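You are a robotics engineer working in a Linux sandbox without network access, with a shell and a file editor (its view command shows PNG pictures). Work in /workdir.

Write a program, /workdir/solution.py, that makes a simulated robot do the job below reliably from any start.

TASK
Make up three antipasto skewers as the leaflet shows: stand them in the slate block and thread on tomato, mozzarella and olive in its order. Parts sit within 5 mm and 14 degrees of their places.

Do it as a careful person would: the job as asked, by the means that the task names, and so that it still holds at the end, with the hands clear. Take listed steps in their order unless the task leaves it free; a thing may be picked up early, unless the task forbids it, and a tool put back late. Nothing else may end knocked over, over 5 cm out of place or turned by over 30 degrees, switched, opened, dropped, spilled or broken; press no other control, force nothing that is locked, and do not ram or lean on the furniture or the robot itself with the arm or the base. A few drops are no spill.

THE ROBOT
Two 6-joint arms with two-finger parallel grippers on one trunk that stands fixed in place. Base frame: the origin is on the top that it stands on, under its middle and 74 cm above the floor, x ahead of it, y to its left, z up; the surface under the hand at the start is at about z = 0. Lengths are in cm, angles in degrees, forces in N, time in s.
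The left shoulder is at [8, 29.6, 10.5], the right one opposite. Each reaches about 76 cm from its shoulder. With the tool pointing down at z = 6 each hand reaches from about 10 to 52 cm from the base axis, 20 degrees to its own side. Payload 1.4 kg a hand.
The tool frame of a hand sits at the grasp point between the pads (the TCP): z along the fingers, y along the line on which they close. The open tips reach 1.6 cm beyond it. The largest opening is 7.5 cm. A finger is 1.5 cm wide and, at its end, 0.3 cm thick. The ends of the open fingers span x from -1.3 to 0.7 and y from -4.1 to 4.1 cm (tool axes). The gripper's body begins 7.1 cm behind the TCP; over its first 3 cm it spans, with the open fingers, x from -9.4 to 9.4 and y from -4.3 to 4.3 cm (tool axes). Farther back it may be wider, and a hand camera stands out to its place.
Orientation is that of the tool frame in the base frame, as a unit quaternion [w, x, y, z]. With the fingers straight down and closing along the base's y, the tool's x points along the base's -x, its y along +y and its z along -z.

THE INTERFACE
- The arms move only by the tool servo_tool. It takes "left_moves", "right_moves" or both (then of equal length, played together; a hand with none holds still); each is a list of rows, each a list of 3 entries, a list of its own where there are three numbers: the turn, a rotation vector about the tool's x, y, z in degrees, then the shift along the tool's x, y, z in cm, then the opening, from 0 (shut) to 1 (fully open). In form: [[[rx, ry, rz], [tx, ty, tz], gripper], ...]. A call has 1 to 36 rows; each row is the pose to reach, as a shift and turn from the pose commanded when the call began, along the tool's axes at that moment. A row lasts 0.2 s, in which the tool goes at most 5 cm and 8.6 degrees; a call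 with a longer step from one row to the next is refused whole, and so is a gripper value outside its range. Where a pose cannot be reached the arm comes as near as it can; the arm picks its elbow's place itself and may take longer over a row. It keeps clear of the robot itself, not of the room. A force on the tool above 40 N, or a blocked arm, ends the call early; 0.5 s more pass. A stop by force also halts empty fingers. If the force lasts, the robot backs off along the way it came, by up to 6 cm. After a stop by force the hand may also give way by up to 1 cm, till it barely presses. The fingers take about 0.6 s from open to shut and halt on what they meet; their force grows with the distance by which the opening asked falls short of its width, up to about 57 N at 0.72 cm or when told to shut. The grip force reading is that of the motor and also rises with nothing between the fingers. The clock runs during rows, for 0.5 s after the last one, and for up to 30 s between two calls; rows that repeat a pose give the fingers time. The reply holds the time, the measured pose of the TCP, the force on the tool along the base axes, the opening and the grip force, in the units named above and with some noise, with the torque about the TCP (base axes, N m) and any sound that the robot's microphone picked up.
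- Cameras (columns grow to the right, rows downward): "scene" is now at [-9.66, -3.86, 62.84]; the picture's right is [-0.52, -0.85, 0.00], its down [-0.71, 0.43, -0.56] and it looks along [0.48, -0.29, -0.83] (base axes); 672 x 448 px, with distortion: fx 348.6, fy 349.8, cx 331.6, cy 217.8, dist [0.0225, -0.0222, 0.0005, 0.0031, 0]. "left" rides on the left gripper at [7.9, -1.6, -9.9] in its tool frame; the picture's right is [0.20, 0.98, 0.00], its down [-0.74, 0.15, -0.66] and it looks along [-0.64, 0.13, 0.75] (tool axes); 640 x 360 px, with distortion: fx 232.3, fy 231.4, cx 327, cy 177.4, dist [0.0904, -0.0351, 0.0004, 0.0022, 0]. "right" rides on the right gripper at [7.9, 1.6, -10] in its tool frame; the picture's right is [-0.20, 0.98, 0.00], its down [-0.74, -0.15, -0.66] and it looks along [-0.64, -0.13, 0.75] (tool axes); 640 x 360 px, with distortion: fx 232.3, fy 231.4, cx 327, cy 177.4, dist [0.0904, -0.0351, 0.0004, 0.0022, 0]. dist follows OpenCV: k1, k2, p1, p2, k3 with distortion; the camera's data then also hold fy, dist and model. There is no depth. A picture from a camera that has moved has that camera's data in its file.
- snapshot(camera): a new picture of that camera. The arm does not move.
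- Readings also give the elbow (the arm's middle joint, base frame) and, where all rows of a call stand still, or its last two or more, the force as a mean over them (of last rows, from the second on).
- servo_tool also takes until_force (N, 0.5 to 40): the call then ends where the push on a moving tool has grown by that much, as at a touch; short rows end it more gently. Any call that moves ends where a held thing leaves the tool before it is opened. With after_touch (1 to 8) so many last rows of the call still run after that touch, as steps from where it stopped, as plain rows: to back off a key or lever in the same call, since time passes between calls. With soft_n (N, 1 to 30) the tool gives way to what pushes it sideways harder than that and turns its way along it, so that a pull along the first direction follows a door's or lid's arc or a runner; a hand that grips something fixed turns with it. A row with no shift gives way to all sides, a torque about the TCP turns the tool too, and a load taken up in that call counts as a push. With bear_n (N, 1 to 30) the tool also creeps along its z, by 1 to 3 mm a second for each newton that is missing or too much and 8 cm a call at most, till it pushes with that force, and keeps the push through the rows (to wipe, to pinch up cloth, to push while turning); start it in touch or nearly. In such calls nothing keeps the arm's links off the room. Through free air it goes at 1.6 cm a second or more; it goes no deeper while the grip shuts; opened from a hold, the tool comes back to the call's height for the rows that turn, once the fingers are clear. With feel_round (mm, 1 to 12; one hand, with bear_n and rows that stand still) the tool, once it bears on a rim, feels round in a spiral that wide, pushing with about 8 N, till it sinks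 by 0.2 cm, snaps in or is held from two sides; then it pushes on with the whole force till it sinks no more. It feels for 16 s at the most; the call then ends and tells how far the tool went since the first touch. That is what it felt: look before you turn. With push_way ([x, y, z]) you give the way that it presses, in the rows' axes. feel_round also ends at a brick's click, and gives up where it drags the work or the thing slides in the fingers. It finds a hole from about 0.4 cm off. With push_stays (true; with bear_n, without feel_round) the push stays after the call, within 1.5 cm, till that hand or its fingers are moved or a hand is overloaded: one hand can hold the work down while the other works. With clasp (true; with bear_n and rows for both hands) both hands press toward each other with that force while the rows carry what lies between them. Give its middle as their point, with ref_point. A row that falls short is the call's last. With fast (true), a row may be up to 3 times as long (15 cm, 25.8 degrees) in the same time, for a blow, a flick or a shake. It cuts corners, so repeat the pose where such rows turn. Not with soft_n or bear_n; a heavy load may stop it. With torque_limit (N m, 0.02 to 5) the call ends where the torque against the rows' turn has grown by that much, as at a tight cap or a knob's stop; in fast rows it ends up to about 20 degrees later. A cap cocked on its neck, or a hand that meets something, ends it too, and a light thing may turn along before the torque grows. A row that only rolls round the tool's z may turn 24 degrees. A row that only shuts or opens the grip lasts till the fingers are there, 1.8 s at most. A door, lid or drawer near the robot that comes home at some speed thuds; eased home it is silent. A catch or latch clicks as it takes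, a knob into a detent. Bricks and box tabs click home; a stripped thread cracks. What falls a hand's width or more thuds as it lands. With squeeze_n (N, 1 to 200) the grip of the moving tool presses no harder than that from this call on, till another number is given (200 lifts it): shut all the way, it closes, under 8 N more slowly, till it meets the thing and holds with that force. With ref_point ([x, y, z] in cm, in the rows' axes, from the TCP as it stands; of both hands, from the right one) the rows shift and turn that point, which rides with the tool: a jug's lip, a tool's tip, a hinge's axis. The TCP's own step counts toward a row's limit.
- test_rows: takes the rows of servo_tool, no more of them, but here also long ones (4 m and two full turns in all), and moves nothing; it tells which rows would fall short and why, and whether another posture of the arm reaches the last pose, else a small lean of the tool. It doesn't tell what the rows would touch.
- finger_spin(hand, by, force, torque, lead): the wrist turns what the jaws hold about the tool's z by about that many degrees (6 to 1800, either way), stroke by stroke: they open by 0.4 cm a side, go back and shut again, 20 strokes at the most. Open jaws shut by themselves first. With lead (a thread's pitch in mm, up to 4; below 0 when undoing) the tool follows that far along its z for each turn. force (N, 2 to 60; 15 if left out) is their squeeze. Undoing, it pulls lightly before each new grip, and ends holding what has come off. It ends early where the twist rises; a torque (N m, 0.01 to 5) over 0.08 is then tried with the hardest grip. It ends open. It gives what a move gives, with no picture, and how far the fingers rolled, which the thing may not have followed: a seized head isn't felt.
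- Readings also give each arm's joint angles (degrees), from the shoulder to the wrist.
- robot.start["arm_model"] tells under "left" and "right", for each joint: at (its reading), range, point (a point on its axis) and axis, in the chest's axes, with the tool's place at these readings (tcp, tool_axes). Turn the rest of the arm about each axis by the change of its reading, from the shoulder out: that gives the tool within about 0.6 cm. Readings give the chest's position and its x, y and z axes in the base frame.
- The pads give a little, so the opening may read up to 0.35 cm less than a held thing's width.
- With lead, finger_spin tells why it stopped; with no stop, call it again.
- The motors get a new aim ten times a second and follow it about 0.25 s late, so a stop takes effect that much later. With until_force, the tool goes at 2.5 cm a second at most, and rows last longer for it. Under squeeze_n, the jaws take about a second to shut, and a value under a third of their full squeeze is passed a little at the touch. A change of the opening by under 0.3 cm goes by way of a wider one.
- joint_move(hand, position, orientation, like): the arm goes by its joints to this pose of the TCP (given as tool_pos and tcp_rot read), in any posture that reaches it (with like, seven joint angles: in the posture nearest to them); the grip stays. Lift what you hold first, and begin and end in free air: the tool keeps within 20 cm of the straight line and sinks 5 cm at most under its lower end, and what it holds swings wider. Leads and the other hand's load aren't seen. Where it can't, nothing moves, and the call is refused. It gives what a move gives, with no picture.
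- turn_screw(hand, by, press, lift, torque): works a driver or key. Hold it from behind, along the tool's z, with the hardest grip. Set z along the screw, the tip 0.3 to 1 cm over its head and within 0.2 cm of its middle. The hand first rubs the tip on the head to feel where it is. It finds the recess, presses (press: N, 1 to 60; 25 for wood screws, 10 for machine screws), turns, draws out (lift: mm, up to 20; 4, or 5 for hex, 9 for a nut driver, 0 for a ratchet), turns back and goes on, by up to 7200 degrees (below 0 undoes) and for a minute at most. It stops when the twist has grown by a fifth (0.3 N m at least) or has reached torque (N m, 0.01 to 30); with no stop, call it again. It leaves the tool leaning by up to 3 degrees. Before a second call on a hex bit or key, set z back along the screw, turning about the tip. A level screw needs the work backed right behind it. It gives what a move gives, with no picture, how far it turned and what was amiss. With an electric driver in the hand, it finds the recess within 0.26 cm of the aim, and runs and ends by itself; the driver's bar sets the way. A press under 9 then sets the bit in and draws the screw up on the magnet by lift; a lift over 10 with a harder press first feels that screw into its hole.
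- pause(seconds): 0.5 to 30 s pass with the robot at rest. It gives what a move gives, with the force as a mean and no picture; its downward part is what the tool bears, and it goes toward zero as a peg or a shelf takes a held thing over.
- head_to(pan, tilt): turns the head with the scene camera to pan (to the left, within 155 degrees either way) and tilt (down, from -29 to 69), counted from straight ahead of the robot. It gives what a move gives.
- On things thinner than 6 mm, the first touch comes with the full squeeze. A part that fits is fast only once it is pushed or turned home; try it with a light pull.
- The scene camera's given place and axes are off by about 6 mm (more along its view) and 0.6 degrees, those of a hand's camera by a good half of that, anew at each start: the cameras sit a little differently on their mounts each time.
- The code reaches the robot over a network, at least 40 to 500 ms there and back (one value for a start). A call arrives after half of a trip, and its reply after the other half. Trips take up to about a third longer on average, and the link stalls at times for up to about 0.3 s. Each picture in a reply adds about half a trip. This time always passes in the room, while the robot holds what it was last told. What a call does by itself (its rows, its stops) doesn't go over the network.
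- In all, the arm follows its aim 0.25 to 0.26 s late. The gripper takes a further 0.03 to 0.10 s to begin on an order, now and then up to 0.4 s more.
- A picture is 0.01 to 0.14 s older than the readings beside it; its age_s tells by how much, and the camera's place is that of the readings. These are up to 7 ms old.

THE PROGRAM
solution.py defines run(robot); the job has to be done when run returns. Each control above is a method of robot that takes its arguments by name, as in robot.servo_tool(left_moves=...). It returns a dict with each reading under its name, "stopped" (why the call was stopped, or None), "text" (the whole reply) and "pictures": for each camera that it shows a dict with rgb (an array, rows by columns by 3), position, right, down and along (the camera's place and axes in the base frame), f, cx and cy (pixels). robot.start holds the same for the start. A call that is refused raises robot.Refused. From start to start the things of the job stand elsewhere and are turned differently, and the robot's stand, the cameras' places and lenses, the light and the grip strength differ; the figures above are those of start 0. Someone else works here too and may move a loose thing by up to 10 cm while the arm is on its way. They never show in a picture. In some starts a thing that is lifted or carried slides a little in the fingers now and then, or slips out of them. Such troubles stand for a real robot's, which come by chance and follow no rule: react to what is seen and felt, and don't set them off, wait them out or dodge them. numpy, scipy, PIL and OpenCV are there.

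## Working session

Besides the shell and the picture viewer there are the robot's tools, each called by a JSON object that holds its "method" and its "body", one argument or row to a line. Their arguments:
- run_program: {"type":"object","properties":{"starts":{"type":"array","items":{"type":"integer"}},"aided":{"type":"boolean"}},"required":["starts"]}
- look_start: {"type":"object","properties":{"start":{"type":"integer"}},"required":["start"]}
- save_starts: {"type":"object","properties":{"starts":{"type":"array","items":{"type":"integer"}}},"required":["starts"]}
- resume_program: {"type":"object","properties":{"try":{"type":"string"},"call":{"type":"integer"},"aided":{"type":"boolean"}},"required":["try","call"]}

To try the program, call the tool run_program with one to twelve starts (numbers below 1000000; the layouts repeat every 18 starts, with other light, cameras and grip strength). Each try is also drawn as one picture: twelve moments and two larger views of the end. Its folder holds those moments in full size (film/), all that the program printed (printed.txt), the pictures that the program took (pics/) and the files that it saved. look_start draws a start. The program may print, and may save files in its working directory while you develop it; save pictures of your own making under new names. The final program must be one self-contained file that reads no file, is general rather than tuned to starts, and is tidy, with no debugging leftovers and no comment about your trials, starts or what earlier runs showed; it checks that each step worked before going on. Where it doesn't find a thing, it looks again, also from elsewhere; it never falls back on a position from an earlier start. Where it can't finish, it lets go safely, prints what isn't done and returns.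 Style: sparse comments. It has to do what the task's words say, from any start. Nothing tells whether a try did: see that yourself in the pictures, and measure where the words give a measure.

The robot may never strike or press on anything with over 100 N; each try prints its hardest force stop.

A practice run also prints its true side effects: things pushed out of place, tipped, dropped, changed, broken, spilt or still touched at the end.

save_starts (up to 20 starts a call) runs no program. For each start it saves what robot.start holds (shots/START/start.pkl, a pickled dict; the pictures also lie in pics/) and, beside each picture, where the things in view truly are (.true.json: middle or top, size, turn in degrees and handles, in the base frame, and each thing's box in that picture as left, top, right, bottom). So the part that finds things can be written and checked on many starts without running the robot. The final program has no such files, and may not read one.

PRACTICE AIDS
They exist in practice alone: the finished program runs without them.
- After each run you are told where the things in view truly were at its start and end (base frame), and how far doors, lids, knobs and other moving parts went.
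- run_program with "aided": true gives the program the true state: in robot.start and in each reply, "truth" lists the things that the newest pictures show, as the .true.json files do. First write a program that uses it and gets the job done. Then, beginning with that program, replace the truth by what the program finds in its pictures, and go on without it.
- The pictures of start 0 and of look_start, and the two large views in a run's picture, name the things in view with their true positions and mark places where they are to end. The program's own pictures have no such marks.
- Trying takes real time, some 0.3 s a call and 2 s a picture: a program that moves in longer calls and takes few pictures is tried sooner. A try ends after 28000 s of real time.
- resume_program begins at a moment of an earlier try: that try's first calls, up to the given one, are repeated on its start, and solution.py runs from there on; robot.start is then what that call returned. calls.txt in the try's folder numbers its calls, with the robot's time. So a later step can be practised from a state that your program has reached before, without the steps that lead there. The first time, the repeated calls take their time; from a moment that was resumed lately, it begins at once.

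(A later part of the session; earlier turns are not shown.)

```bash
cd /workdir; cp -r dev bak/dev049; wc -l dev/p*.py solution.py; cat dev/p7_job.py
```

```text
   124 dev/p1_math.py
   212 dev/p2_view.py
   208 dev/p3_find.py
   230 dev/p4_arm.py
   339 dev/p5_world.py
   109 dev/p6_eye.py
   735 dev/p7_job.py
  1914 solution.py
  3871 total


# ---------------------------------------------------------------- the job

FOLDED = np.array([-32.0, 92.0, 80.0])
YAWS = np.arange(-100, 101, 10.0)
PITCHES = np.arange(-45, 56, 5.0)
# Where a thing is to sit in the tool frame, and how far up a skewer is held.
PAD = np.array([-0.1, 0.0, 0.85])
SKEWER_HOLD = 8.6
PIN_TIP = SLATE_FLOOR + SKEWER_LENGTH
# Places in the hand camera's picture, right and down, at which a thing may be looked at, and what each costs.
SPOTS = np.array([[0, -0.33, 0], [0, -0.55, 0.2], [0, -0.1, 0.25], [-0.55, -0.4, 0.45], [0.55, -0.4, 0.45]])
# Offsets at which one try after the other seeks a hole or a pin.
PROBES = np.array([[0, 0, 0]] * 2 + list(about(2, np.arange(6) * 137.5)[:, :, 0]))


def opening_for(kind):
    return 3.0 if kind == "skewer" else 2 * SHAPES[kind][0] + 1.7


def lean_of(axis):
    """The pitch at which the tool holds this axis of its own frame upright."""
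    return wrap(np.degrees(np.arctan2(-axis[..., 0], -axis[..., 2])), 180)


def resting(kind, axis):
    """The way a piece rests whose bore is about along this axis."""
    if abs(axis[2]) > 0.87:
        return UP
    return unit(axis * [1, 1, 0]) if kind == "olive" or abs(axis[2]) < 0.25 else axis


class Seat:
    """Where a piece is to come to rest, in or above a hole of the slate or the holder."""

    def __init__(self, table, kind, block, x, z):
        self.table, self.kind, self.block, self.spot = table, kind, block, [x, 0, z]

    def piece(self):
        return Piece(self.kind, self.table.pose(self.block)(self.spot), on=self.block)

    def at(self, height):
        return np.r_[self.piece().point[:2], height]

    def release_height(self):
        """As low as food can be taken before the pin comes near the palm."""
        return max(self.spot[2] + 0.3, PIN_TIP - 6.0)


def free_holes(table, block):
    holes, floor = (SLATE_HOLES, SLATE_FLOOR) if block == "slate" else (HOLDER_HOLES, HOLDER_FLOOR)
    seats = [Seat(table, "skewer", block, x, floor) for x in holes]
    return [s for s in seats if all(norm(p.point - s.piece().point) > 2.5 for p in table.pieces)]


def recipe(table):
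    seats = [Seat(table, "skewer", "slate", x, SLATE_FLOOR) for x in SLATE_HOLES]
    tops = dict.fromkeys(SLATE_HOLES, SLATE_FLOOR + HANDLE_LENGTH)
    for layer in LAYERS:
        for x, kind in zip(SLATE_HOLES, layer):
            seats.append(Seat(table, kind, "slate", x, tops[x] + SHAPES[kind][2]))
            tops[x] += 2 * SHAPES[kind][2]
    return seats


class Job:
    def __init__(self, robot):
        self.robot = robot
        self.troubles = Setback, robot.Refused, ValueError, cv2.error
        self.arms = [Arm(robot, side) for side in ("left", "right")]
        self.table = Table()
        self.arm = self.mover = self.eye = self.held = None
        self.head_error = Pose.flat(0, 0, 0)
        self.proof, self.cleared, self.parked = {}, [], []

    # ---- looking

    def head_view(self, pan):
        self.robot.head_to(pan=float(pan), tilt=54)
        view = View(self.robot.snapshot(camera="scene")["pictures"]["scene"])
        post = [(np.zeros(3), 3 * UP, 6.5), (np.zeros(3), np.array([-9.0, 0, 40]), 3.0)]
        view = view.without([rod for arm in self.arms for rod in arm.rods()] + post, [arm.plate() for arm in self.arms])
        return self.anchored(view.at(self.head_error @ view.pose))

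    def anchored(self, view):
        """A head view moved so that it shows the slate at its known place, if it shows it well."""
        table = self.table
        if "slate" in table.plans:
            fit = refine_plan(view.without(rods_of(table.pieces)), "slate", table.plans["slate"], 1.5)
            note("    anchor", fit.count, fit.seen, fit.x - table.plans["slate"])
            if fit.count > 70 and fit.share > 0.7:
                view.pose, view.weight = table.pose("slate") @ Pose.flat(*fit.x).inv() @ view.pose, 1.0
        return view

    def find(self, name, views):
        """Looks for a block or the leaflet in head views; the best match so far counts."""
        table = self.table
        if name == "leaflet":
            plan, score = find_leaflet(views)
        else:
            views = [v.without(hulls=table.hulls("leaflet")) for v in views]
            near = norm(GRID - table.plans["slate"][:2]) < 42 if name != "slate" else norm(GRID) < 70
            plan, score = find_block(views, BLOCKS[name], COLOURS[name], near)
        fits = [refine_plan(view, name, plan, 1.5) for view in views]
        proof, fit = max(((f.merit * v.weight, f) for f, v in zip(fits, views)), key=lambda k: k[0])
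        note("find", name, plan, round(score, 2), fit.x, round(fit.share, 2), fit.count)
        if score > 0.45 and fit.share > 0.45 and proof > self.proof.get(name, 0):
            table.plans[name], self.proof[name] = fit.x, proof

    def swing_aside(self, by, pan=0):
        """Turns the folded working arm, so that the head sees what it hid."""
        arm = self.arm
        toward = heading(self.table.pose("slate").p - arm.base)
        self.mover.swing(np.r_[toward + by * -np.sign(arm.base[1]), FOLDED, 0, 0])
        return self.head_view(heading(self.table.pose("slate").p + [10, 0, 0]) + pan)

    def find_slate(self):
        """Folds both arms clear of the leaflet and looks round for the slate. Gives the views."""
        table = self.table
        movers = [Mover(arm, other, table) for arm, other in itertools.permutations(self.arms)]
        self.find("leaflet", [self.head_view(pan) for pan in (-50, 0, 50)])
        views = []
        for outward, pans in ((0, (50, 0, -50)), (40, (-75, -25, 25, 75)), (-70, (50, 0, -50))):
            for mover in movers:
                arm = mover.arm
                if not outward:
                    mover.escape()
                mover.swing(np.r_[arm.q[0] + outward * np.sign(arm.base[1]), FOLDED, arm.q[4:]])
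            views += [self.head_view(pan) for pan in pans]
            for name in ("leaflet", "slate"):
                self.find(name, views)
            if "slate" in table.plans:
                return views
        raise Setback("the slate block was not found")

    def survey(self):
        table = self.table
        views = self.find_slate()
        self.arm, other = sorted(self.arms, key=lambda arm: norm(table.pose("slate").p - arm.base))
        self.mover = Mover(self.arm, other, table)
        views = [self.anchored(view) for view in views] + [self.swing_aside(by) for by in (50, -50)]
        for name in ("leaflet", "holder", "board"):
            self.find(name, views)
        for by in (75, -75, 30, -30):
            if "holder" not in table.plans:
                self.find("holder", [self.swing_aside(by, pan) for pan in (-25, 25)])
        if "holder" not in table.plans:
            raise Setback("the skewers were not found")
        table.pieces = [seat.piece() for seat in free_holes(table, "holder")]
        for view in views:
            table.take_stock(view, 125)
        self.eye = Eye(self.arm, table)

    def look(self, stock=False):
        view = self.eye.look(self.held)
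        if stock:
            table = self.table
            if "board" in table.plans:
                fit = refine_plan(view.without(rods_of(table.pieces)), "board", table.plans["board"], 0.7)
                if fit.count > 55 and fit.share > 0.72:
                    table.plans["board"] = fit.x
            table.take_stock(view.without(self.in_hand().rods()) if self.held else view, 45)
            audit(table)
        return view

    def view_from(self, point, distance, side, slant, stock=True):
        """Brings the hand camera before a point, to look at it from as nearly this side and slant as it can."""
        arm = self.arm
        out = heading(point - arm.base)
        yaws, pitches, spots = grid(np.arange(-180, 180, 12.0), np.arange(-30, 56, 5.0), range(len(SPOTS)))
        R, rays = attitude(out + yaws, pitches), unit(np.c_[SPOTS[spots, :2], np.ones(len(spots))])
        places = point - np.einsum("nij,nj->ni", R, arm.mount(distance * rays))
        sights = np.einsum("nij,nj->ni", R, rays @ arm.mount.R.T)
        q = arm.solve(places, R)
        able = arm.allows(q)
        R, places, q = R[able], places[able], q[able]
        askew = angle(sights, attitude(out + side, slant)[:, 2])
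        worth = -(askew / 50 + SPOTS[spots, 2] + np.abs(yaws - side) / 400)[able]
        if able.any():
            room = self.mover.room(q)
            worth += np.minimum(room, 2) - 9 * (room < 1) + np.clip(self.mover.sight_room(q, point) - 1.2, -3, 0)
        k = self.mover.choose(R, worth, places) if able.any() else None
        if k is None:
            raise Setback("there is no room to look")
        self.mover.travel(q[k])
        return self.look(stock)

    def calibrate(self):
        table = self.table
        first = table.pose("slate")
        slate, holder = first.p, table.pose("holder").p
        views = [(slate, 34, 0, 37), (slate, 29, -55, 37), (slate, 29, 55, 37), ((slate + holder) / 2, 31, 0, 52)]
        good = 0
        for view in views + [(slate, 38, side, 47) for side in (30, -30, 70, -70)]:
            with contextlib.suppress(Setback):
                good += good < 4 and self.view_from(*view, stock=False).sighted["slate"] is True
        if good < 2:
            raise Setback("the hand camera could not make out the slate")
        self.head_error = table.pose("slate") @ first.inv()
        table.shift(self.head_error)
        audit(table)

    def examine(self, piece):
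        """Finds how a piece's bore runs, by its dark mouth or by a lying olive's outline. Tells whether it is sure."""
        misses, upright, from_above = 0, 0.0, False
        hints = [(0.1, unit((piece.point - self.arm.base) * [1, 1, 0]))]
        for side, slant in ((0, 30), (75, 45), (-75, 45), (40, 55), (-40, 55), (0, 57)):
            view = self.view_from(piece.point, 21, side, slant)
            if piece.view is not view and self.track(view, piece, 0.6) is None:
                misses += 1
                if misses == 2 or piece not in self.table.pieces:
                    raise self.lost(piece)
                continue
            shown = piece.latest if piece.view is view else piece
            axis, dark = find_bore(self.table.unhidden(view, piece), shown)
            note("examine", piece.kind, piece.view is view, piece.point, axis, round(dark, 2), shown.axis, true_near(piece.kind, piece.point))
            keep("examine", view, kind=piece.kind, point=shown.point, axis=axis if dark > 0.75 else shown.axis)
            lying = piece.view is view and abs(shown.axis[2]) < 0.5
            upright += dark * (axis[2] > 0.95)
            if dark > 0.75 or upright > 0.9 or lying:
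                piece.axis = resting(piece.kind, shown.axis if lying and (dark < 0.75 or abs(axis[2]) < 0.87) else axis)
                return True
            hints.append((dark, axis))
            from_above |= angle(view.pose.p - piece.point, UP) < 42
        if from_above:
            # An upright bore would have shown. Without a hint, the mouth likely faces away from the arm.
            piece.axis = resting(piece.kind, max(hints, key=lambda hint: hint[0])[1])
        note("guess", from_above, piece.axis)
        return False

    def lost(self, piece):
        if piece.on is None and piece in self.table.pieces:
            self.table.forget(piece)
        return Setback(f"the {piece.kind} is no longer where it was")

    def track(self, view, piece, spread, rise=0.0):
        """Follows a piece in a close view. Gives how much too high it seems, as the arm may be off here,
        or None if it is gone."""
        kind, fresh = piece.kind, piece.view is view
        if kind == "skewer":
            rest = piece.point[2]
            new, fit = piece.fitted(view, [spread, spread, 0.01])
        else:
            view = self.table.unhidden(view, piece)
            rest = self.table.ground(piece) + half_height(kind, piece.axis)
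            guess = np.r_[piece.point[:2], rest + rise]
            if fresh:
                sight = unit(piece.latest.point - view.pose.p)
                guess = view.pose.p + sight * (sight @ (guess - view.pose.p))
            lying = kind == "olive" and abs(piece.axis[2]) < 0.5
            new, fit = Piece(kind, guess, piece.axis).fitted(view, spread, [0.01, 0.01, 10 if lying else 0.01],
                                                             depth=0.3, blur=0.6, shaded=not lying)
        coloured = kind == "skewer" or view.share(new.pixels(view, 0.6), kind) > 0.4
        note("track", piece.kind, fit.count, fit.seen, coloured, new.point - piece.point, new.point, angle(new.axis, piece.axis).round(), true_near(piece.kind, piece.point))
        keep("track", view, kind=piece.kind, point=new.point, axis=new.axis, on=piece.on)
        if piece not in self.table.pieces or fit.seen >= 12 and (fit.share < 0.5 or not coloured):
            return None
        if fit.count < 12:
            return rise
        piece.point, piece.axis = np.r_[new.point[:2], rest], new.axis
        return np.clip(new.point[2] - rest, -0.35, 0.8)

    def is_there(self, view, piece, within):
        """Whether the view shows a piece at its place, and a skewer down in its hole."""
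        if piece.kind == "skewer":
            starts = [Piece(piece.kind, piece.along(z), on=piece.on) for z in np.arange(0, 2.2, 0.35)]
            fits = [start.fitted(view, 0.12, slide=0.2, reaches=(5, 3, 2, 2)) for start in starts]
            new, fit = max(fits, key=lambda f: f[1].share)
        else:
            new, fit = piece.fitted(view, 0.15, reaches=(5, 3, 2, 2), shaded=True)
        coloured = view.share(piece.pixels(view, 0.5), piece.kind) > 0.5
        note("there", piece.kind, fit.count, round(fit.share, 2), coloured, new.point - piece.point, true_near(piece.kind, piece.point))
        keep("there", view, kind=piece.kind, point=new.point, axis=new.axis, on=piece.on)
        return coloured and fit.count >= 8 and fit.share > 0.65 and norm(new.point - piece.point) < within

    # ---- planning grasps

    def rooms(self, points, R, width, skip, back=(0,), up=(), slack=0):
        """The least room of tool poses, also when drawn back along the fingers or lifted."""
        spots = [points - b * R[..., 2] + 0.3 * UP for b in back] + [points + u * UP for u in up]
        return np.min([self.mover.room(self.arm.solve(p, R), width, skip, slack) for p in spots], 0)

    def grasp_point(self, piece):
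        return piece.along(SKEWER_HOLD if piece.kind == "skewer" else 0.0)

    def grasp_room(self, piece, R, slack=0):
        """The room for the open fingers on their way in, and for the closing ones on their way up."""
        places, width = self.grasp_point(piece) - R @ PAD, opening_for(piece.kind)
        lift = (2.5, 5.5) if piece.kind == "skewer" else (2.5,)
< truncated lines 300-437 >
...f.arm.width)
        keep("held", view, kind=kind, point=new.point, axis=new.axis, tool=(tool.p, tool.R))
        if fit.share > 0.55 * shown:
            self.hold(new.seen_from(tool))
            self.held.looks = looks + 1
        return view

    def slid(self, view, seen):
        """The best fit of the held thing from other places between the pads."""
        tool = self.arm.tool()
        if seen.kind == "skewer":
            starts = [Piece(seen.kind, tool(PAD) + M @ (seen.along(s) - tool(PAD)), M @ seen.axis)
                      for s in np.arange(-4, 2.1, 0.6) for M in (turn(a * tool.R[:, 1]) for a in range(-16, 17, 4))]
        else:
            starts = [Piece(seen.kind, tool(PAD + [x, 0, z]), seen.axis)
                      for x, z in zip(*grid(np.linspace(-1.4, 1.4, 8), np.linspace(-1.2, 1.2, 7)))]
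        fits = [start.fitted(view, 0.15, 1.5, 0.2, pivot=tool(PAD), reaches=(5, 3, 2, 2)) for start in starts]
        # A shift along the line of sight hardly shows on round food, so it needs more proof.
        for new, fit in fits if seen.kind != "skewer" else ():
            fit.merit -= 5 * ((new.point - seen.point) @ unit(seen.point - view.pose.p)) ** 2
        return max(fits, key=lambda f: f[1].merit - f[1].surprise)

    def pick(self, piece, R):
        arm, kind = self.arm, piece.kind
        arm.opening, rise = opening_for(kind), 0.0
        piece.tried.append(R)
        self.mover.travel(arm.solve(self.grasp_point(piece) - R @ PAD - 7 * R[:, 2], R))
        for back, spread in ((2.5, 0.4), (0, 0.25)):
            before = heading(piece.axis)
            rise = self.track(self.look(stock=True), piece, spread, rise)
            if rise is None:
                raise self.lost(piece)
            if abs(piece.axis[2]) < 0.5:
                R = about(2, wrap(heading(piece.axis) - before, 180)) @ R
            if self.grasp_room(piece, R[None], slack=3)[0] < -0.3:
                raise Setback(f"something is in the way of the {kind}")
            goal = self.grasp_point(piece) + rise * UP - R @ PAD - back * R[:, 2]
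            stopped = arm.straight(goal - arm.tool().p) if back else arm.settle(Pose(goal, R), within=0.12, tries=3)
            if stopped:
                raise Setback(f"the hand was stopped before the {kind}: {stopped}")
        arm.grip(0, squeeze_n=200 if kind == "skewer" else 10)
        self.hold(piece.seen_from(arm.tool().shifted(-rise * UP)))
        self.feel()
        self.table.pieces.remove(piece)
        if kind != "skewer":
            self.cleared.append(np.r_[piece.point[:2], self.table.level(piece.point)])
            for gap in [(piece.point - p.point) * [1, 1, 0] for p in self.table.pieces if p.kind == "skewer"]:
                if norm(gap) < 3.4:
                    arm.straight(unit(gap) * (3.6 - norm(gap)) + 0.2 * UP, 0.5)
        arm.straight((5.5 if kind == "skewer" else 4) * UP, 0.8)
        self.regard(fresh=True)

    def align(self, R, seat, height, within, offset=0):
        """Settles the held thing, upright, at this height over its seat."""
        arm = self.arm
        for k in range(7):
            axis = R @ self.held.axis
            upright = swing(axis, UP * np.sign(axis[2])) @ R
            pose = Pose(seat.at(height) + offset - upright @ self.held.point, upright)
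            if self.rooms(pose.p, pose.R, arm.width + 0.1, self.table.standing(seat.at(0)))[0] < 0.2:
                raise Setback(f"the {self.held.kind} sits badly in the hand")
            if norm(pose(self.held.point) - self.in_hand().point) > 2.5 or angle(upright[:, 2], arm.tool().R[:, 2]) > 6:
                self.mover.travel(arm.reach(pose.p + 2 * UP, pose.R))
            arm.settle(pose, self.held.point, within * 0.7)
            view = self.regard()
            if view.sighted[seat.block] is False and k > 0:
                raise Setback(f"the {seat.block} does not show where it was")
            miss = self.in_hand().point - seat.at(height) - offset
            note("align", miss, true_offset(self.held.kind, self.in_hand(), seat.at(height), view))
            if view.sighted[seat.block] is not False and norm(miss[:2]) < within + 0.015 * k and abs(miss[2]) < 0.4:
                return
        raise Setback(f"the {self.held.kind} could not be lined up")

    def let_go(self, away):
        arm = self.arm
        arm.sync()
        arm.grip(opening_for(self.held.kind))
        self.hold(None)
        arm.straight(away)

    def put_down(self):
        arm = self.arm
        pose = self.parking()
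        self.mover.travel(arm.solve(pose.p + 4 * UP, pose.R))
        self.look(stock=True)
        self.regard()
        arm.settle(pose.shifted(1.4 * UP), within=0.3, tries=1)
        self.feel()
        arm.straight(-1.7 * UP, 0.3, until_force=5)
        self.feel()
        piece = self.in_hand()
        piece.axis, piece.doubt, piece.sightings = resting(piece.kind, piece.axis), 1.0, 1
        self.let_go(5 * UP)
        self.table.pieces.append(piece)
        self.parked.append(piece.point)

    def put_back(self):
        """Stands the held skewer in a free hole of the holder."""
        seat = max(free_holes(self.table, "holder"), key=lambda s: self.deliveries(s, lean_of(self.held.axis))[1].max())
        self.stand(seat)
        self.table.pieces.append(seat.piece())

    def stand(self, seat):
        arm, R, top = self.arm, self.delivery(seat), BLOCKS[seat.block][2]
        for offset in 0.15 * PROBES:
            self.align(R, seat, top + 0.55, 0.05, offset)
            arm.straight(-2.5 * UP, 0.3, until_force=7)
            self.feel()
            view = self.look()
            note("down", not arm.synced, self.in_hand().point - seat.piece().point)
            if self.is_there(view, seat.piece(), 0.8):
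                return self.let_go(-7 * arm.tool().R[:, 2])
            self.touched(view, top)
        raise Setback("the skewer would not go into its hole")

    def touched(self, view, height):
        """Corrects the held thing's distance from the camera by a touch at a known height, and backs off."""
        seen, looks = self.in_hand(), self.held.looks
        sight = unit(seen.point - view.pose.p)
        if abs(height - seen.point[2]) < 0.7:
            seen.point += sight * 0.8 * (seen.point[2] - height)
            note("touched", height, self.in_hand().point[2], seen.point - self.in_hand().point)
            self.hold(seen.seen_from(self.arm.tool()))
            self.held.looks = looks + 10
        self.arm.sync()
        self.arm.straight(2.5 * UP, 0.8)
        self.regard()

    def thread(self, seat):
        arm, kind, R = self.arm, seat.kind, self.delivery(seat)
        touch = PIN_TIP + SHAPES[kind][2]
        for _ in range(2):
            self.align(R, seat, touch + 0.7, 0.08)
            arm.straight(-2.8 * UP, 0.3, until_force=6)
            view = self.regard()
            note("onto", not arm.synced, self.in_hand().point[2] - touch, true_near(kind, self.in_hand().point))
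            if self.in_hand().point[2] < touch - 1.3:
                arm.sync()
                arm.straight((seat.release_height() - self.in_hand().point[2]) * UP, 0.5, until_force=6)
                note("lowered", not arm.synced, self.in_hand().point[2])
                return self.let_go(-7 * arm.tool().R[:, 2])
            self.touched(view, touch)
        raise Setback(f"the {kind} would not go onto the pin")

    def search(self, kind):
        """Looks for a kind of food with the head, and then with the hand round the slate."""
        table = self.table
        for by, pan in itertools.product((50, -50), (0, 45, -45)):
            if not table.loose(kind):
                table.take_stock(self.swing_aside(by, pan), 125)
        for x, y in itertools.product((0, -18, 18), (10, -10, 24, -24)):
            if not table.loose(kind):
                with contextlib.suppress(Setback):
                    self.view_from(table.pose("slate")([x, y, 1.5]), 30, 0, 30)

    def seek_skewer(self):
        """Looks for a dropped skewer that stands on its foot near a free hole, or again in the holder."""
        table = self.table
        for block, side in itertools.product(("slate", "holder"), (40, -40)):
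            with contextlib.suppress(Setback):
                view = self.view_from(table.pose(block).p + 3 * UP, 25, side, 50, stock=False)
                for seat in free_holes(table, block):
                    standing = Piece("skewer", seat.at(BLOCKS[block][2]))
                    clear = table.unhidden(view, standing)
                    seen, fit = standing.fitted(clear, [0.6, 0.6, 0.01], reaches=(9, 6, 4, 3, 2))
                    note("seek", block, seat.spot, fit.count, fit.seen, seen.point - standing.point)
                    if fit.count > 30 and fit.share > 0.75 and view.share(seen.pixels(view, 0.5), "skewer") > 0.5:
                        return table.pieces.append(seen)
                    if block == "holder" and self.is_there(view, seat.piece(), 0.6):
                        return table.pieces.append(seat.piece())

    def merit(self, piece, seat):
        """How handy a piece is for a seat; one that is in the way on the slate goes first."""
        return (max(self.direct_grasps(piece, seat)[1].max(), -1) + 3 * (self.table.ground(piece) == SLATE[2])
                - 2 * piece.failures - 3 * (piece.sightings == 0))

    def fetch(self, seat):
        """Takes up the handiest piece for a seat, after moving it if it lies badly."""
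        kind = seat.kind
        for _ in range(4):
            if kind != "skewer":
                self.search(kind)
            if not self.table.loose(kind):
                raise Missing(f"no {kind} was found")
            piece = max(self.table.loose(kind), key=lambda p: self.merit(p, seat))
            piece.failures += 1
            known = kind == "skewer" or self.examine(piece)
            R = self.grasp(piece, *self.direct_grasps(piece, seat)) if known else None
            if R is not None:
                return self.pick(piece, R)
            R = self.grasp(piece, *self.moving_grasps(piece))
            if R is None:
                raise Setback(f"there is no room to grasp the {kind}")
            self.pick(piece, R)
            self.put_down()
        raise Setback(f"the {kind} could not be taken well")

    def regroup(self, again):
        """After a setback: lifts the hand clear, looks things over and lets go of what it holds,
        though of a skewer only if it has failed with that again."""
        arm, table = self.arm, self.table
        arm.sync()
        with contextlib.suppress(Setback):
            if self.held:
                self.feel()
        if not self.held:
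            arm.grip(max(arm.width + 1, 3.5))
        arm.straight(np.clip(22 - arm.tool().p[2], 1, 12) * UP)
        if not self.held:
            for by in (50, -50):
                table.take_stock(self.swing_aside(by), 125)
            audit(table)
        with contextlib.suppress(Setback):
            self.view_from(table.pose("slate").p, 34, 0, 37)
        if self.held:
            self.regard()
            if self.held.kind != "skewer":
                self.put_down()
            elif again:
                self.put_back()
        elif sum(p.kind == "skewer" for p in table.pieces) < len(SLATE_HOLES):
            self.seek_skewer()

    def seated(self, seat):
        """Whether the piece has come to its seat, seen from here or else from other sides."""
        piece = seat.piece()
        self.table.pieces.append(piece)
        for side in (None, 0, 60, -60):
            with contextlib.suppress(Setback):
                middle = piece.along(2 * (piece.kind == "skewer"))
                view = self.look() if side is None else self.view_from(middle, 24, side, 57, stock=False)
                if self.is_there(view, piece, 0.6):
                    return True
        self.table.pieces.remove(piece)
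        return False

    def place(self, seat):
        offered, trouble = False, None
        self.parked.clear()
        for attempt in range(10):
            try:
                if trouble:
                    self.regroup(again=attempt % 2 == 0)
                if offered and not self.held and self.seated(seat):
                    note("PLACED after all", seat.kind, seat.spot)
                    return
                if not self.held:
                    self.fetch(seat)
                offered = True
                if seat.kind == "skewer":
                    self.stand(seat)
                else:
                    self.thread(seat)
                if self.seated(seat):
                    note("PLACED", seat.kind, seat.spot)
                    return
                raise Setback(f"the {seat.kind} did not stay in its place")
            except self.troubles as why:
                note("SETBACK", why, "" if isinstance(why, Setback) else traceback.format_exc())
                if isinstance(why, Missing) and isinstance(trouble, Missing):
                    raise
                trouble = why
        raise trouble

    def inspect(self):
        """The threaded pieces that no last look shows in their place."""
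        unseen = [p for p in self.table.pieces if p.on == "slate" and p.kind != "skewer"]
        for side in (0, 50, -50, 90, -90):
            if unseen:
                with contextlib.suppress(Setback):
                    view = self.view_from(self.table.pose("slate").p + 8 * UP, 27, side, 62, stock=False)
                    for piece in list(unseen):
                        if self.table.unhidden(view, piece).share(piece.pixels(view, 0.6), piece.kind) > 0.5:
                            unseen.remove(piece)
                    note("inspect", len(unseen))
        return unseen

    def withdraw(self):
        """Sets down what is held and folds the arm away."""
        for release in (self.put_back, self.put_down, lambda: self.let_go(5 * UP)):
            with contextlib.suppress(*self.troubles):
                if self.held and (self.held.kind == "skewer" or release != self.put_back):
                    release()
        for by in (-50, 50, 0):
            with contextlib.suppress(*self.troubles):
                self.swing_aside(by)
                return

    def run(self):
        seats = recipe(self.table)
        try:
            self.survey()
            self.calibrate()
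            while seats:
                self.place(seats[0])
                del seats[0]
            unseen = self.inspect()
            if unseen:
                raise Setback("the last look did not show in place: " + ", ".join(p.kind for p in unseen))
            print("All three skewers are made up.")
            note("DONE")
        except self.troubles as why:
            print("Not done:", why)
            note("NOT DONE", why)
            for seat in seats:
                print(f"  still missing: {seat.kind} at hole {SLATE_HOLES.index(seat.spot[0]) + 1}")
        if self.mover:
            self.withdraw()
```

```bash
cd /workdir; sed -n 285,432p dev/p7_job.py
```

```text
        return piece.along(SKEWER_HOLD if piece.kind == "skewer" else 0.0)

    def grasp_room(self, piece, R, slack=0):
        """The room for the open fingers on their way in, and for the closing ones on their way up."""
        places, width = self.grasp_point(piece) - R @ PAD, opening_for(piece.kind)
        lift = (2.5, 5.5) if piece.kind == "skewer" else (2.5,)
        return np.minimum(self.rooms(places, R, width, [piece], (0, 1.5, 3.5, 7), (), slack),
                          self.rooms(places, R, width - 2.8, [piece], (0,), lift, slack))

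    def square_grasps(self, piece):
        """Attitudes in which the fingers close level and across a piece's bore."""
        out = heading(piece.point - self.arm.base)
        yaws = out + YAWS if abs(piece.axis[2]) > 0.87 else heading(piece.axis) + np.array([0.0, 180])
        return attitude(*grid(yaws, PITCHES))

    def odd_grasps(self, piece):
        """Attitudes of any kind in which the arm reaches a piece."""
        yaws, pitches, rolls = self.mover.random.uniform([-180, -45, -20], [180, 58, 20], (100000, 3)).T
        R = attitude(yaws, pitches) @ about(2, rolls)
        return R[self.arm.allows(self.arm.solve(self.grasp_point(piece) - R @ PAD, R))][:2500]

    def rated(self, piece, R):
        """Room, lean and worth of grasps, which is less with the wrist turned or the arm stretched."""
        q, room = self.arm.solve(self.grasp_point(piece) - R @ PAD, R), self.grasp_room(piece, R)
        worth = np.minimum(room, 1.2) - np.abs(q[:, 5]) / 250 + np.minimum(q[:, 2] - 36, 0) / 30
        for tried in piece.tried:
            worth -= 0.6 * np.exp(-(Rotation.from_matrix(R @ tried.T).magnitude() / 0.4) ** 2)
        return room, lean_of(piece.axis @ R), worth

    def deliveries(self, seat, lean):
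        """Attitudes to bring a thing held with this lean to its seat, their worth, and the tool's
        highest and lowest place there."""
        if seat.kind == "skewer":
            point = seat.piece().along(norm(self.held.point - PAD) if self.held else SKEWER_HOLD)
            up = (2.5, 5)
        else:
            point = seat.at(seat.release_height())
            up = PIN_TIP - point[2] + np.array([-2, 2, 4.5])
        R = attitude(heading(point - self.arm.base) + YAWS, np.full(len(YAWS), lean))
        low = point - R @ PAD
        room = self.rooms(low, R, opening_for(seat.kind), self.table.standing(point), (0, 3, 6), up)
        return R, np.minimum(room, 1.5) - np.abs(YAWS) / 150 - 9 * (room < 0.6), low + up[-1] * UP, low

    def delivery(self, seat):
        R, *rest = self.deliveries(seat, lean_of(self.held.axis))
        k = self.mover.choose(R, *rest)
        if k is None:
            raise Setback(f"the {self.held.kind} sits badly in the hand")
        return R[k]

    def direct_grasps(self, piece, seat):
        """Attitudes to take a piece straight to its seat, and their worth."""
        R = self.square_grasps(piece)
        room, lean, worth = self.rated(piece, R)
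        worth -= np.abs(lean - 18) / 50
        worth[(room < 0.5) | (lean < 4) | (lean > 41) | (abs(piece.axis[2]) < 0.87)] = -9
        for step in set(np.round(lean[worth > HOPELESS] / 5)):
            worth[np.round(lean / 5) == step] += min(self.deliveries(seat, 5 * step)[1].max(), 1.0)
        return R, worth

    def moving_grasps(self, piece):
        """Attitudes to move a piece, if possible so that it can be stood up, and their worth."""
        R = np.r_[self.square_grasps(piece), self.odd_grasps(piece)]
        room, lean, worth = self.rated(piece, R)
        skew = np.abs(R[..., 1] @ piece.axis)
        worth += np.where((lean > -58) & (lean < 61) & (skew < 0.26), 2 - np.abs(lean - 10) / 60, 0)
        q = self.arm.solve(self.grasp_point(piece) - R @ PAD - 3 * R[..., 2], R)
        worth += 0.5 * np.clip(self.mover.sight_room(q, piece.point) - 0.8, -1, 0)
        return R, worth - np.abs(R[:, 2, 1]) - np.minimum(skew, 1 - skew) - 9 * (room < 0.1)

    def grasp(self, piece, R, worth):
        """The best of these attitudes that the robot agrees to, or None."""
        places = self.grasp_point(piece) - R @ PAD
        k = self.mover.choose(R, worth, places - 7 * R[..., 2], places)
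        note("  grasp", piece.kind, piece.point, "lean", lean_of(piece.axis @ R[k]).round(), "pitch", lean_of(R[k][2]).round(), "yaw", wrap(heading(R[k][:, 1]) - 90 - heading(piece.point - self.arm.base)).round(), worth[k].round(2)) if k is not None else None
        return None if k is None else R[k]

    def parking(self):
        """A free spot and a tool pose to set the held thing down, standing if the hand can turn it so."""
        arm, table, held = self.arm, self.table, self.held
        spots = [spot for spot in self.cleared if len(table.levels(spot, 1.8)) == 1]
        if "board" in table.plans:
            spots += list(table.pose("board")([[x, y, BOARD[2]] for x in (-6, 0, 6) for y in (-6, 0, 6)]))
        yaws, pitches = grid(YAWS[::2], PITCHES)
        tilt = np.degrees(np.arccos(np.abs(attitude(yaws, pitches) @ held.axis)[:, 2]))
        yaws, pitches, tilt = (v[(tilt < 17) | (tilt > min(80, tilt.max() - 5))] for v in (yaws, pitches, tilt))
        options = []
        for spot in spots:
            out = heading(spot - arm.base)
            R = attitude(out + yaws, pitches)
            places = spot + np.outer(half_height(held.kind, R @ held.axis), UP) - R @ held.point
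            room = self.rooms(places, R, opening_for(held.kind), [], (0, 3, 7), (3,))
            free = min(norm(p.point - spot) for p in table.pieces)
            worth = np.minimum(room, 1.2) - 12 * (room < 0.4) - 12 * (free < 4.5) + min(free, 8) / 10
            # What cannot be stood up yet is laid across the arm's line, where the wrist has the most play.
            worth += np.where(tilt < 17, 3.5 - tilt / 12, np.abs(R @ held.axis @ about(2, out)[:, 1]))
            worth -= np.abs(yaws) / 250 + abs(norm(spot - arm.base) - 33) / 40
            worth -= 0.5 * sum(norm(spot - used) < 3.5 for used in self.parked)
            options.append((R, worth, places))
        R, worth, places = joined(options)
        k = self.mover.choose(R, worth, places + 4 * UP, places)
        if k is None:
            raise Setback(f"there is no room to put the {held.kind} down")
        note("parking", worth[k].round(2), places[k], R[k] @ held.axis, held.axis)
        return Pose(places[k], R[k])

    # ---- handling

    def hold(self, piece):
        self.held = piece
        rods = piece.rods() if piece else []
        self.arm.load = np.array([[*p, r] for a, b, r in rods
                                  for p in np.linspace(a, b, 1 + int(norm(b - a)))]).reshape(-1, 4)

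    def in_hand(self):
        return self.held.seen_from(self.arm.tool().inv())

    def feel(self):
        """Checks by the fingers' opening that the thing is still held."""
        kind = self.held.kind
        if self.arm.width < (0.07 if kind == "skewer" else 1.4 * SHAPES[kind][0]):
            self.hold(None)
            raise Setback(f"the {kind} is not in the hand")

    def regard(self, fresh=False):
        """Looks at the held thing and corrects where it sits in the hand."""
        self.feel()
        view = self.look()
        tool, seen, kind, looks = self.arm.tool(), self.in_hand(), self.held.kind, self.held.looks
        # Food stands out before the fingers, which hide only a part of its outline.
        whole, shown = (view, 1.0) if kind == "skewer" else (view.unmasked(), 0.8)
        if fresh:
            new, fit = seen.fitted(whole, 0.2, 1.5, 0.1, depth=0.2, pivot=tool(PAD))
        else:
            new, fit = seen.fitted(whole, 0.1, 0.5, 0.05, pivot=tool(PAD), reaches=(4, 3, 2, 2))
        sight = unit(seen.point - view.pose.p)
        depth = (new.point - seen.point) @ sight
        new.point -= sight * depth * looks / (looks + 1)
        if fit.share < 0.8 * shown:
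            other, trial = self.slid(whole, seen)
            if trial.merit > 1.4 * fit.merit and (kind != "skewer" or trial.share > 0.84):
                note("SLID", kind, fit.count, fit.seen, trial.count, trial.seen, other.point - seen.point, angle(other.axis, seen.axis).round())
                new, fit, looks = other, trial, -1
        note("  regard", kind, round(fit.share, 2), fit.count, "moved", tool.R.T @ (new.point - seen.point), "depth", round(depth, 2), "at", tool.local(new.point), self.arm.width)
        keep("held", view, kind=kind, point=new.point, axis=new.axis, tool=(tool.p, tool.R))
        if fit.share > 0.55 * shown:
            self.hold(new.seen_from(tool))
            self.held.looks = looks + 1
```

```bash
cd /workdir; cat dev/p4_arm.py; head -14 runs/049_start251/calls.txt | cut -c1-400
```

```text
# ---------------------------------------------------------------- the arms

UPPER_ARM, FOREARM, WRIST, ELBOW_KINK = 26.4, 25.22, 7.4, 13.76
TCP_OFFSET = np.array([4.4, 0.0, 16.64])
# Finger sections in the tool frame: z, x of the back edge, x of the front edge, thickness.
FINGER = ((1.6, -0.7, 0.7, 0.3), (0.9, -1.3, 0.7, 0.4), (0.0, -2.0, 0.7, 0.55), (-1.1, -2.8, 0.8, 0.8),
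          (-2.5, -3.9, 0.8, 1.3), (-4.0, -5.3, 0.9, 1.9), (-5.3, -7.0, 0.9, 2.3), (-6.3, -9.4, 1.0, 2.4))
FULL_OPENING = 7.5
# Joint friction is repeatable if each joint always arrives from the same side, over this much.
RUN_UP = np.array([1.1, 1.7, 1.7, -1.7, -1.8, 1.7])
# What is calibrated: joint offsets, sag, the camera's pose on its mount, backlash, the stand's shift and tilt.
OFFSETS, SAG, MOUNT, BACKLASH, SHIFT, TILT = (slice(*k) for k in itertools.pairwise((0, 6, 9, 15, 21, 24, 26)))
CAL_MEAN = np.r_[0, 0.4, 0.35, 0, 0, 0, 0.5, -0.1, 0.25, [0] * 12, 0, 0, -0.2, 0, -0.9]
CAL_SPREAD = np.r_[0.5, 0.5, 0.5, 2.5, 2.5, 4, [0.4] * 3, [0.25] * 3, [0.35] * 3, 0.1, [0.07] * 5, [0.3] * 3, 0.2, 0.4]


def forward(q, base):
    """TCP position, tool rotation and the points shoulder, elbow, wrist and hand pivot."""
    q = np.asarray(q, float)
    Z = about(2, q[..., 0])
    shoulder = base + 2 * Z[..., 0]
    elbow = shoulder + UPPER_ARM * (Z @ about(1, q[..., 1]))[..., 2]
    wrist = elbow + FOREARM * (Z @ about(1, q[..., 1] + q[..., 2] - ELBOW_KINK))[..., 2]
    A = Z @ about(1, q[..., 1:4].sum(-1) - 180)
    pivot = wrist - WRIST * A[..., 2]
    R = A @ about(0, q[..., 4]) @ DOWN @ about(2, q[..., 5])
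    return pivot + R @ TCP_OFFSET, R, (shoulder, elbow, wrist, pivot)


def inverse(p, R, base):
    """Joint angles for a tool pose; out of reach, the elbow comes out straight."""
    pivot = p - R @ TCP_OFFSET - base
    q1 = heading(pivot)
    L = np.swapaxes(about(2, q1), -1, -2) @ R
    lean = np.arctan2(L[..., 0, 2], -L[..., 2, 2])
    q5 = np.degrees(np.arcsin(np.clip(L[..., 1, 2], -1, 1)))
    r = norm(pivot[..., :2]) - 2 - WRIST * np.sin(lean)
    h = pivot[..., 2] + WRIST * np.cos(lean)
    bend = np.arccos(np.clip((r * r + h * h - UPPER_ARM ** 2 - FOREARM ** 2) / (2 * UPPER_ARM * FOREARM), -1, 1))
    q2 = np.degrees(np.arctan2(r, h) - np.arctan2(FOREARM * np.sin(bend), UPPER_ARM + FOREARM * np.cos(bend)))
    q3 = np.degrees(bend) + ELBOW_KINK
    M = np.swapaxes(about(1, -np.degrees(lean)) @ about(0, q5) @ DOWN, -1, -2) @ L
    return np.stack([q1, q2, q3, 180 - np.degrees(lean) - q2 - q3, q5, heading(M[..., 0])], -1)


def joint_error(q, cal):
    """True joint angles less the read ones: offsets, backlash, and sag under gravity."""
    error = np.broadcast_to(cal[OFFSETS] + cal[BACKLASH], np.shape(q)).copy()
    hand = np.sin(np.radians(q[..., 1:4].sum(-1)))
    error[..., 1:4] += cal[SAG] * np.stack([np.sin(np.radians(q[..., 1])) + 0.5 * hand, hand, hand], -1)
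    return error


class Arm:
    def __init__(self, robot, side):
        self.robot, self.side = robot, side
        start = robot.start
        model = start["arm_model"][side]
        self.base = np.round(start["chest position"], 1) + [*model["point"][0][:2], model["point"][1][2]]
        low, high = model["range"][0]
        first = sorted(np.array([low, high]) * model["axis"][0][2])
        self.low = np.array([first[0] + 5, -80, 21, -82, -80, -113])
        self.high = np.array([first[1] - 5, 110, 168, 85, 80, 113])
        self.read(start)
        self.aim = Pose(*forward(self.q, self.base)[:2])
        self.opening = self.width
        self.mount = self.aim.inv() @ View(start["pictures"][side]).pose
        self.cal = CAL_MEAN.copy()
        self.lag = 0.2 * RUN_UP
        self.load = np.zeros((0, 4))
        self.synced = True

    def read(self, reply):
        w, x, y, z = reply[self.side + "_tcp_rot"]
        R = Rotation.from_quat([x, y, z, w]).as_matrix()
        self.q = inverse(np.array(reply[self.side + "_tool_pos"], float), R, self.base)
        self.width = reply[self.side + "_gripper_width"]

    def stand(self, cal):
        return Pose(self.base + cal[SHIFT], turn([*cal[TILT], 0]))

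    def tool(self, q=None, cal=None):
        q, cal = self.q if q is None else q, self.cal if cal is None else cal
        return self.stand(cal) @ Pose(*forward(q + joint_error(q, cal), 0)[:2])

    def eye(self, cal=None):
        return self.mount.nudged((self.cal if cal is None else cal)[MOUNT])

    def solve(self, p, R):
        pose = self.stand(self.cal).inv() @ Pose(p, R)
        true = inverse(pose.p, pose.R, 0)
        return true - joint_error(true - self.cal[OFFSETS], self.cal)

    def reach(self, p, R):
        """Like solve, but the tool leans outward as far as the wrist or the reach makes it."""
        for _ in range(40):
            q = self.solve(p, R)
            if q[3] < self.high[3] + 1.5 and q[2] > self.low[2] - 3:
                break
            R = turn(about(2, q[0]) @ [0, -1.5, 0]) @ R
        return np.clip(q, self.low - 3, self.high + 1.5)

    def allows(self, q, slack=0):
        return np.all((q >= self.low - slack) & (q <= self.high + slack), -1)

    def hand_balls(self, width, laden):
        """Rows of x, y, z, radius and the room wanted around each ball, in the tool frame."""
        balls = []
        for z, back, front, thick in FINGER:
            r = thick / 2
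            for x in np.linspace(back + r, front - r, 2 + int((front - back) / 2.2)):
                z_in = min(z, 1.6 - r) if z > -6 else z - 0.9
                balls += [(x, s * (width / 2 + r), z_in, r, 0.3 + 0.12 * (1.6 - z)) for s in (-1, 1)]
        balls += [(x, y, -7.9, 1.2, 1.0) for x in np.linspace(-8.2, -0.2, 5) for y in (-3.1, -1, 1, 3.1)]
        balls += [(-4.4, 0, z, 3.3, 1.5) for z in (-11, -14)]
        lens = self.mount.p - 0.8 * self.mount.R[:, 2]
        balls += [(*lens, 1.8, 1.2)] + [(x, lens[1] * x / 8, -11.6, 0.8, 1.2) for x in (0, 2, 4, 6)]
        return np.array(balls + [(*b, 0.8) for b in self.load if laden])

    def body(self, q, width, laden=True):
        """Balls that cover the arm at the joint angles q: centres, radii, wanted room; the last
        nine are the arm's links."""
        tool = self.tool(np.atleast_2d(q))
        p, R = tool.p, tool.R
        shoulder, elbow, wrist, pivot = forward(inverse(p, R, self.base), self.base)[2]
        hand = self.hand_balls(width, laden)
        links = [pivot, wrist] + [wrist + t * (elbow - wrist) + UP for t in (0.25, 0.5, 0.75)]
        links += [elbow + t * (shoulder - elbow) for t in (0, 0.25, 0.5, 0.75)]
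        centres = np.concatenate([np.einsum("nij,mj->nmi", R, hand[:, :3]) + p[:, None], np.stack(links, 1)], 1)
        return (centres, np.r_[hand[:, 3], 5, 4.5, 4.5, 4.5, 5, 6, 5, 4.2, 4.2],
                np.r_[hand[:, 4], [2.0] * 9], (shoulder, elbow))

    def rods(self):
        centres, radii, _, _ = self.body(self.q, self.width)
        foot = self.base * [1, 1, 0]
        return [(c, c, r + 0.6) for c, r in zip(centres[0], radii)] + [(foot + 2 * UP, self.base + 2 * UP, 5.0)]

    def plate(self):
        return box_corners([-4.5, -11, 0], [4.5, 11, 0]) + self.base * [1, 1, 0]

    def hide_hand(self, view, tool):
        for s in (-1, 1):
            for sections in (FINGER[:4], FINGER[3:7]):
                view.hide(tool([[x, s * (self.width / 2 + t), z] for z, back, front, thick in sections
                                for x in (back, front + 0.1) for t in (-0.02, thick)]), 3)
            view.hide(tool(box_corners([-8, s * self.width / 2, -7], [1, s * (self.width / 2 + 2.4), -5.2])), 6)
        view.hide(tool(box_corners([-9, -5, -9], [1.2, 5, -6.3])), 5)

    def rows(self, path, opening):
        p, R, _ = forward(np.array(path), self.base)
        grip = float(np.clip(opening / FULL_OPENING, 0, 1))
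        return [[turn_of(self.aim.R.T @ r).tolist(), self.aim.local(x).tolist(), grip] for x, r in zip(p, R)]

    def commanded(self):
        return inverse(self.aim.p, self.aim.R, self.base)

    def play(self, path, opening=None, **options):
        """Runs one row for each set of joint angles; gives the reason if it was stopped."""
        self.opening = self.opening if opening is None else opening
        for k in range(0, len(path), 22):
            part = path[k:k + 22]
            reply = self.robot.servo_tool(**{self.side + "_moves": self.rows(part, self.opening)}, **options)
            self.read(reply)
            self.aim = Pose(*forward(part[-1], self.base)[:2])
            off = Pose(*forward(self.q, self.base)[:2])
            astray = "out of reach" in reply["text"] or norm(off.p - self.aim.p) > 3.5
            note("   CALL off", off.p - self.aim.p, self.q - part[-1], self.q, [l for l in reply["text"].split("\n") if "of reach" in l]) if norm(off.p - self.aim.p) > 2.2 or astray else None
            if reply["stopped"] or astray:
                self.aim, self.synced = off, False
                return reply["stopped"] or "it fell short"
        return None

    def steps(self, points, pace=4.0, start=None):
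        """The joint path through these points, cut into rows of at most pace cm."""
        path = [self.commanded() if start is None else start]
        for q in points:
            fine = np.linspace(path[-1], q, 9)
            p, R, _ = forward(fine, self.base)
            spin = np.degrees(Rotation.from_matrix(np.swapaxes(R[:-1], 1, 2) @ R[1:]).magnitude())
            n = int(np.ceil(8 * max(norm(np.diff(p, axis=0)).max() / pace, spin.max() / 7.5, 1e-3)))
            path += list(np.linspace(path[-1], q, n + 1)[1:])
        return path[1:]

    def glide(self, points, pace=4.0, **options):
        return self.play(self.steps(points, pace), **options)

    def straight(self, by, pace=1.5, **options):
        tool, n = self.tool(self.commanded()), int(np.ceil(norm(by) / pace))
        points = [self.reach(tool.p + t * by, tool.R) for t in np.linspace(0, 1, n + 1)[1:]]
        return self.glide(points, pace + 0.2, **options)

    def grip(self, opening, **options):
        return self.play([self.commanded()] * 2, opening, **options)

    def sync(self):
        """Makes the robot's commanded pose known again after a stop, by a tiny absolute move."""
        if not self.synced:
            x, y, z, w = Rotation.from_matrix(self.aim.R).as_quat()
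            try:
                self.read(self.robot.joint_move(hand=self.side, position=self.aim.p.tolist(),
                                                orientation=[w, x, y, z]))
                self.synced = True
            except self.robot.Refused:
                pass

    def settle(self, pose, point=np.zeros(3), within=0.06, tries=4):
        """Brings the tool to a pose exactly, judged by a point that rides with it."""
        self.sync()
        goal = self.solve(pose.p, pose.R)
        for _ in range(tries):
            q = goal + self.lag
            first = self.steps([q - RUN_UP], 2.5)
            stopped = self.play(first + [q - t * RUN_UP for t in (1, 0.75, 0.5, 0.25, 0)])
            if stopped:
                return stopped
            self.lag = np.clip(self.lag + 0.7 * (goal - self.q), -1.5, 1.5)
            miss = self.tool()(point) - pose(point)
            if norm(miss[:2]) < within and abs(miss[2]) < 0.2:
                break
        return None

    def look(self):
        view = View(self.robot.snapshot(camera=self.side)["pictures"][self.side])
        read = view.pose @ self.mount.inv()
        self.q = inverse(read.p, read.R, self.base)
        view.pose = self.tool() @ self.eye()
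        self.hide_hand(view, self.tool())
        return view
1 2.1 s head_to
2 2.2 s snapshot
3 4.1 s head_to
4 4.2 s snapshot
5 6.2 s head_to
6 6.3 s snapshot
7 9.0 s servo_tool
8 11.5 s servo_tool
9 13.4 s servo_tool
10 14.3 s joint_move
11 18.0 s servo_tool
12 19.1 s head_to
13 19.2 s snapshot
14 21.1 s head_to
```

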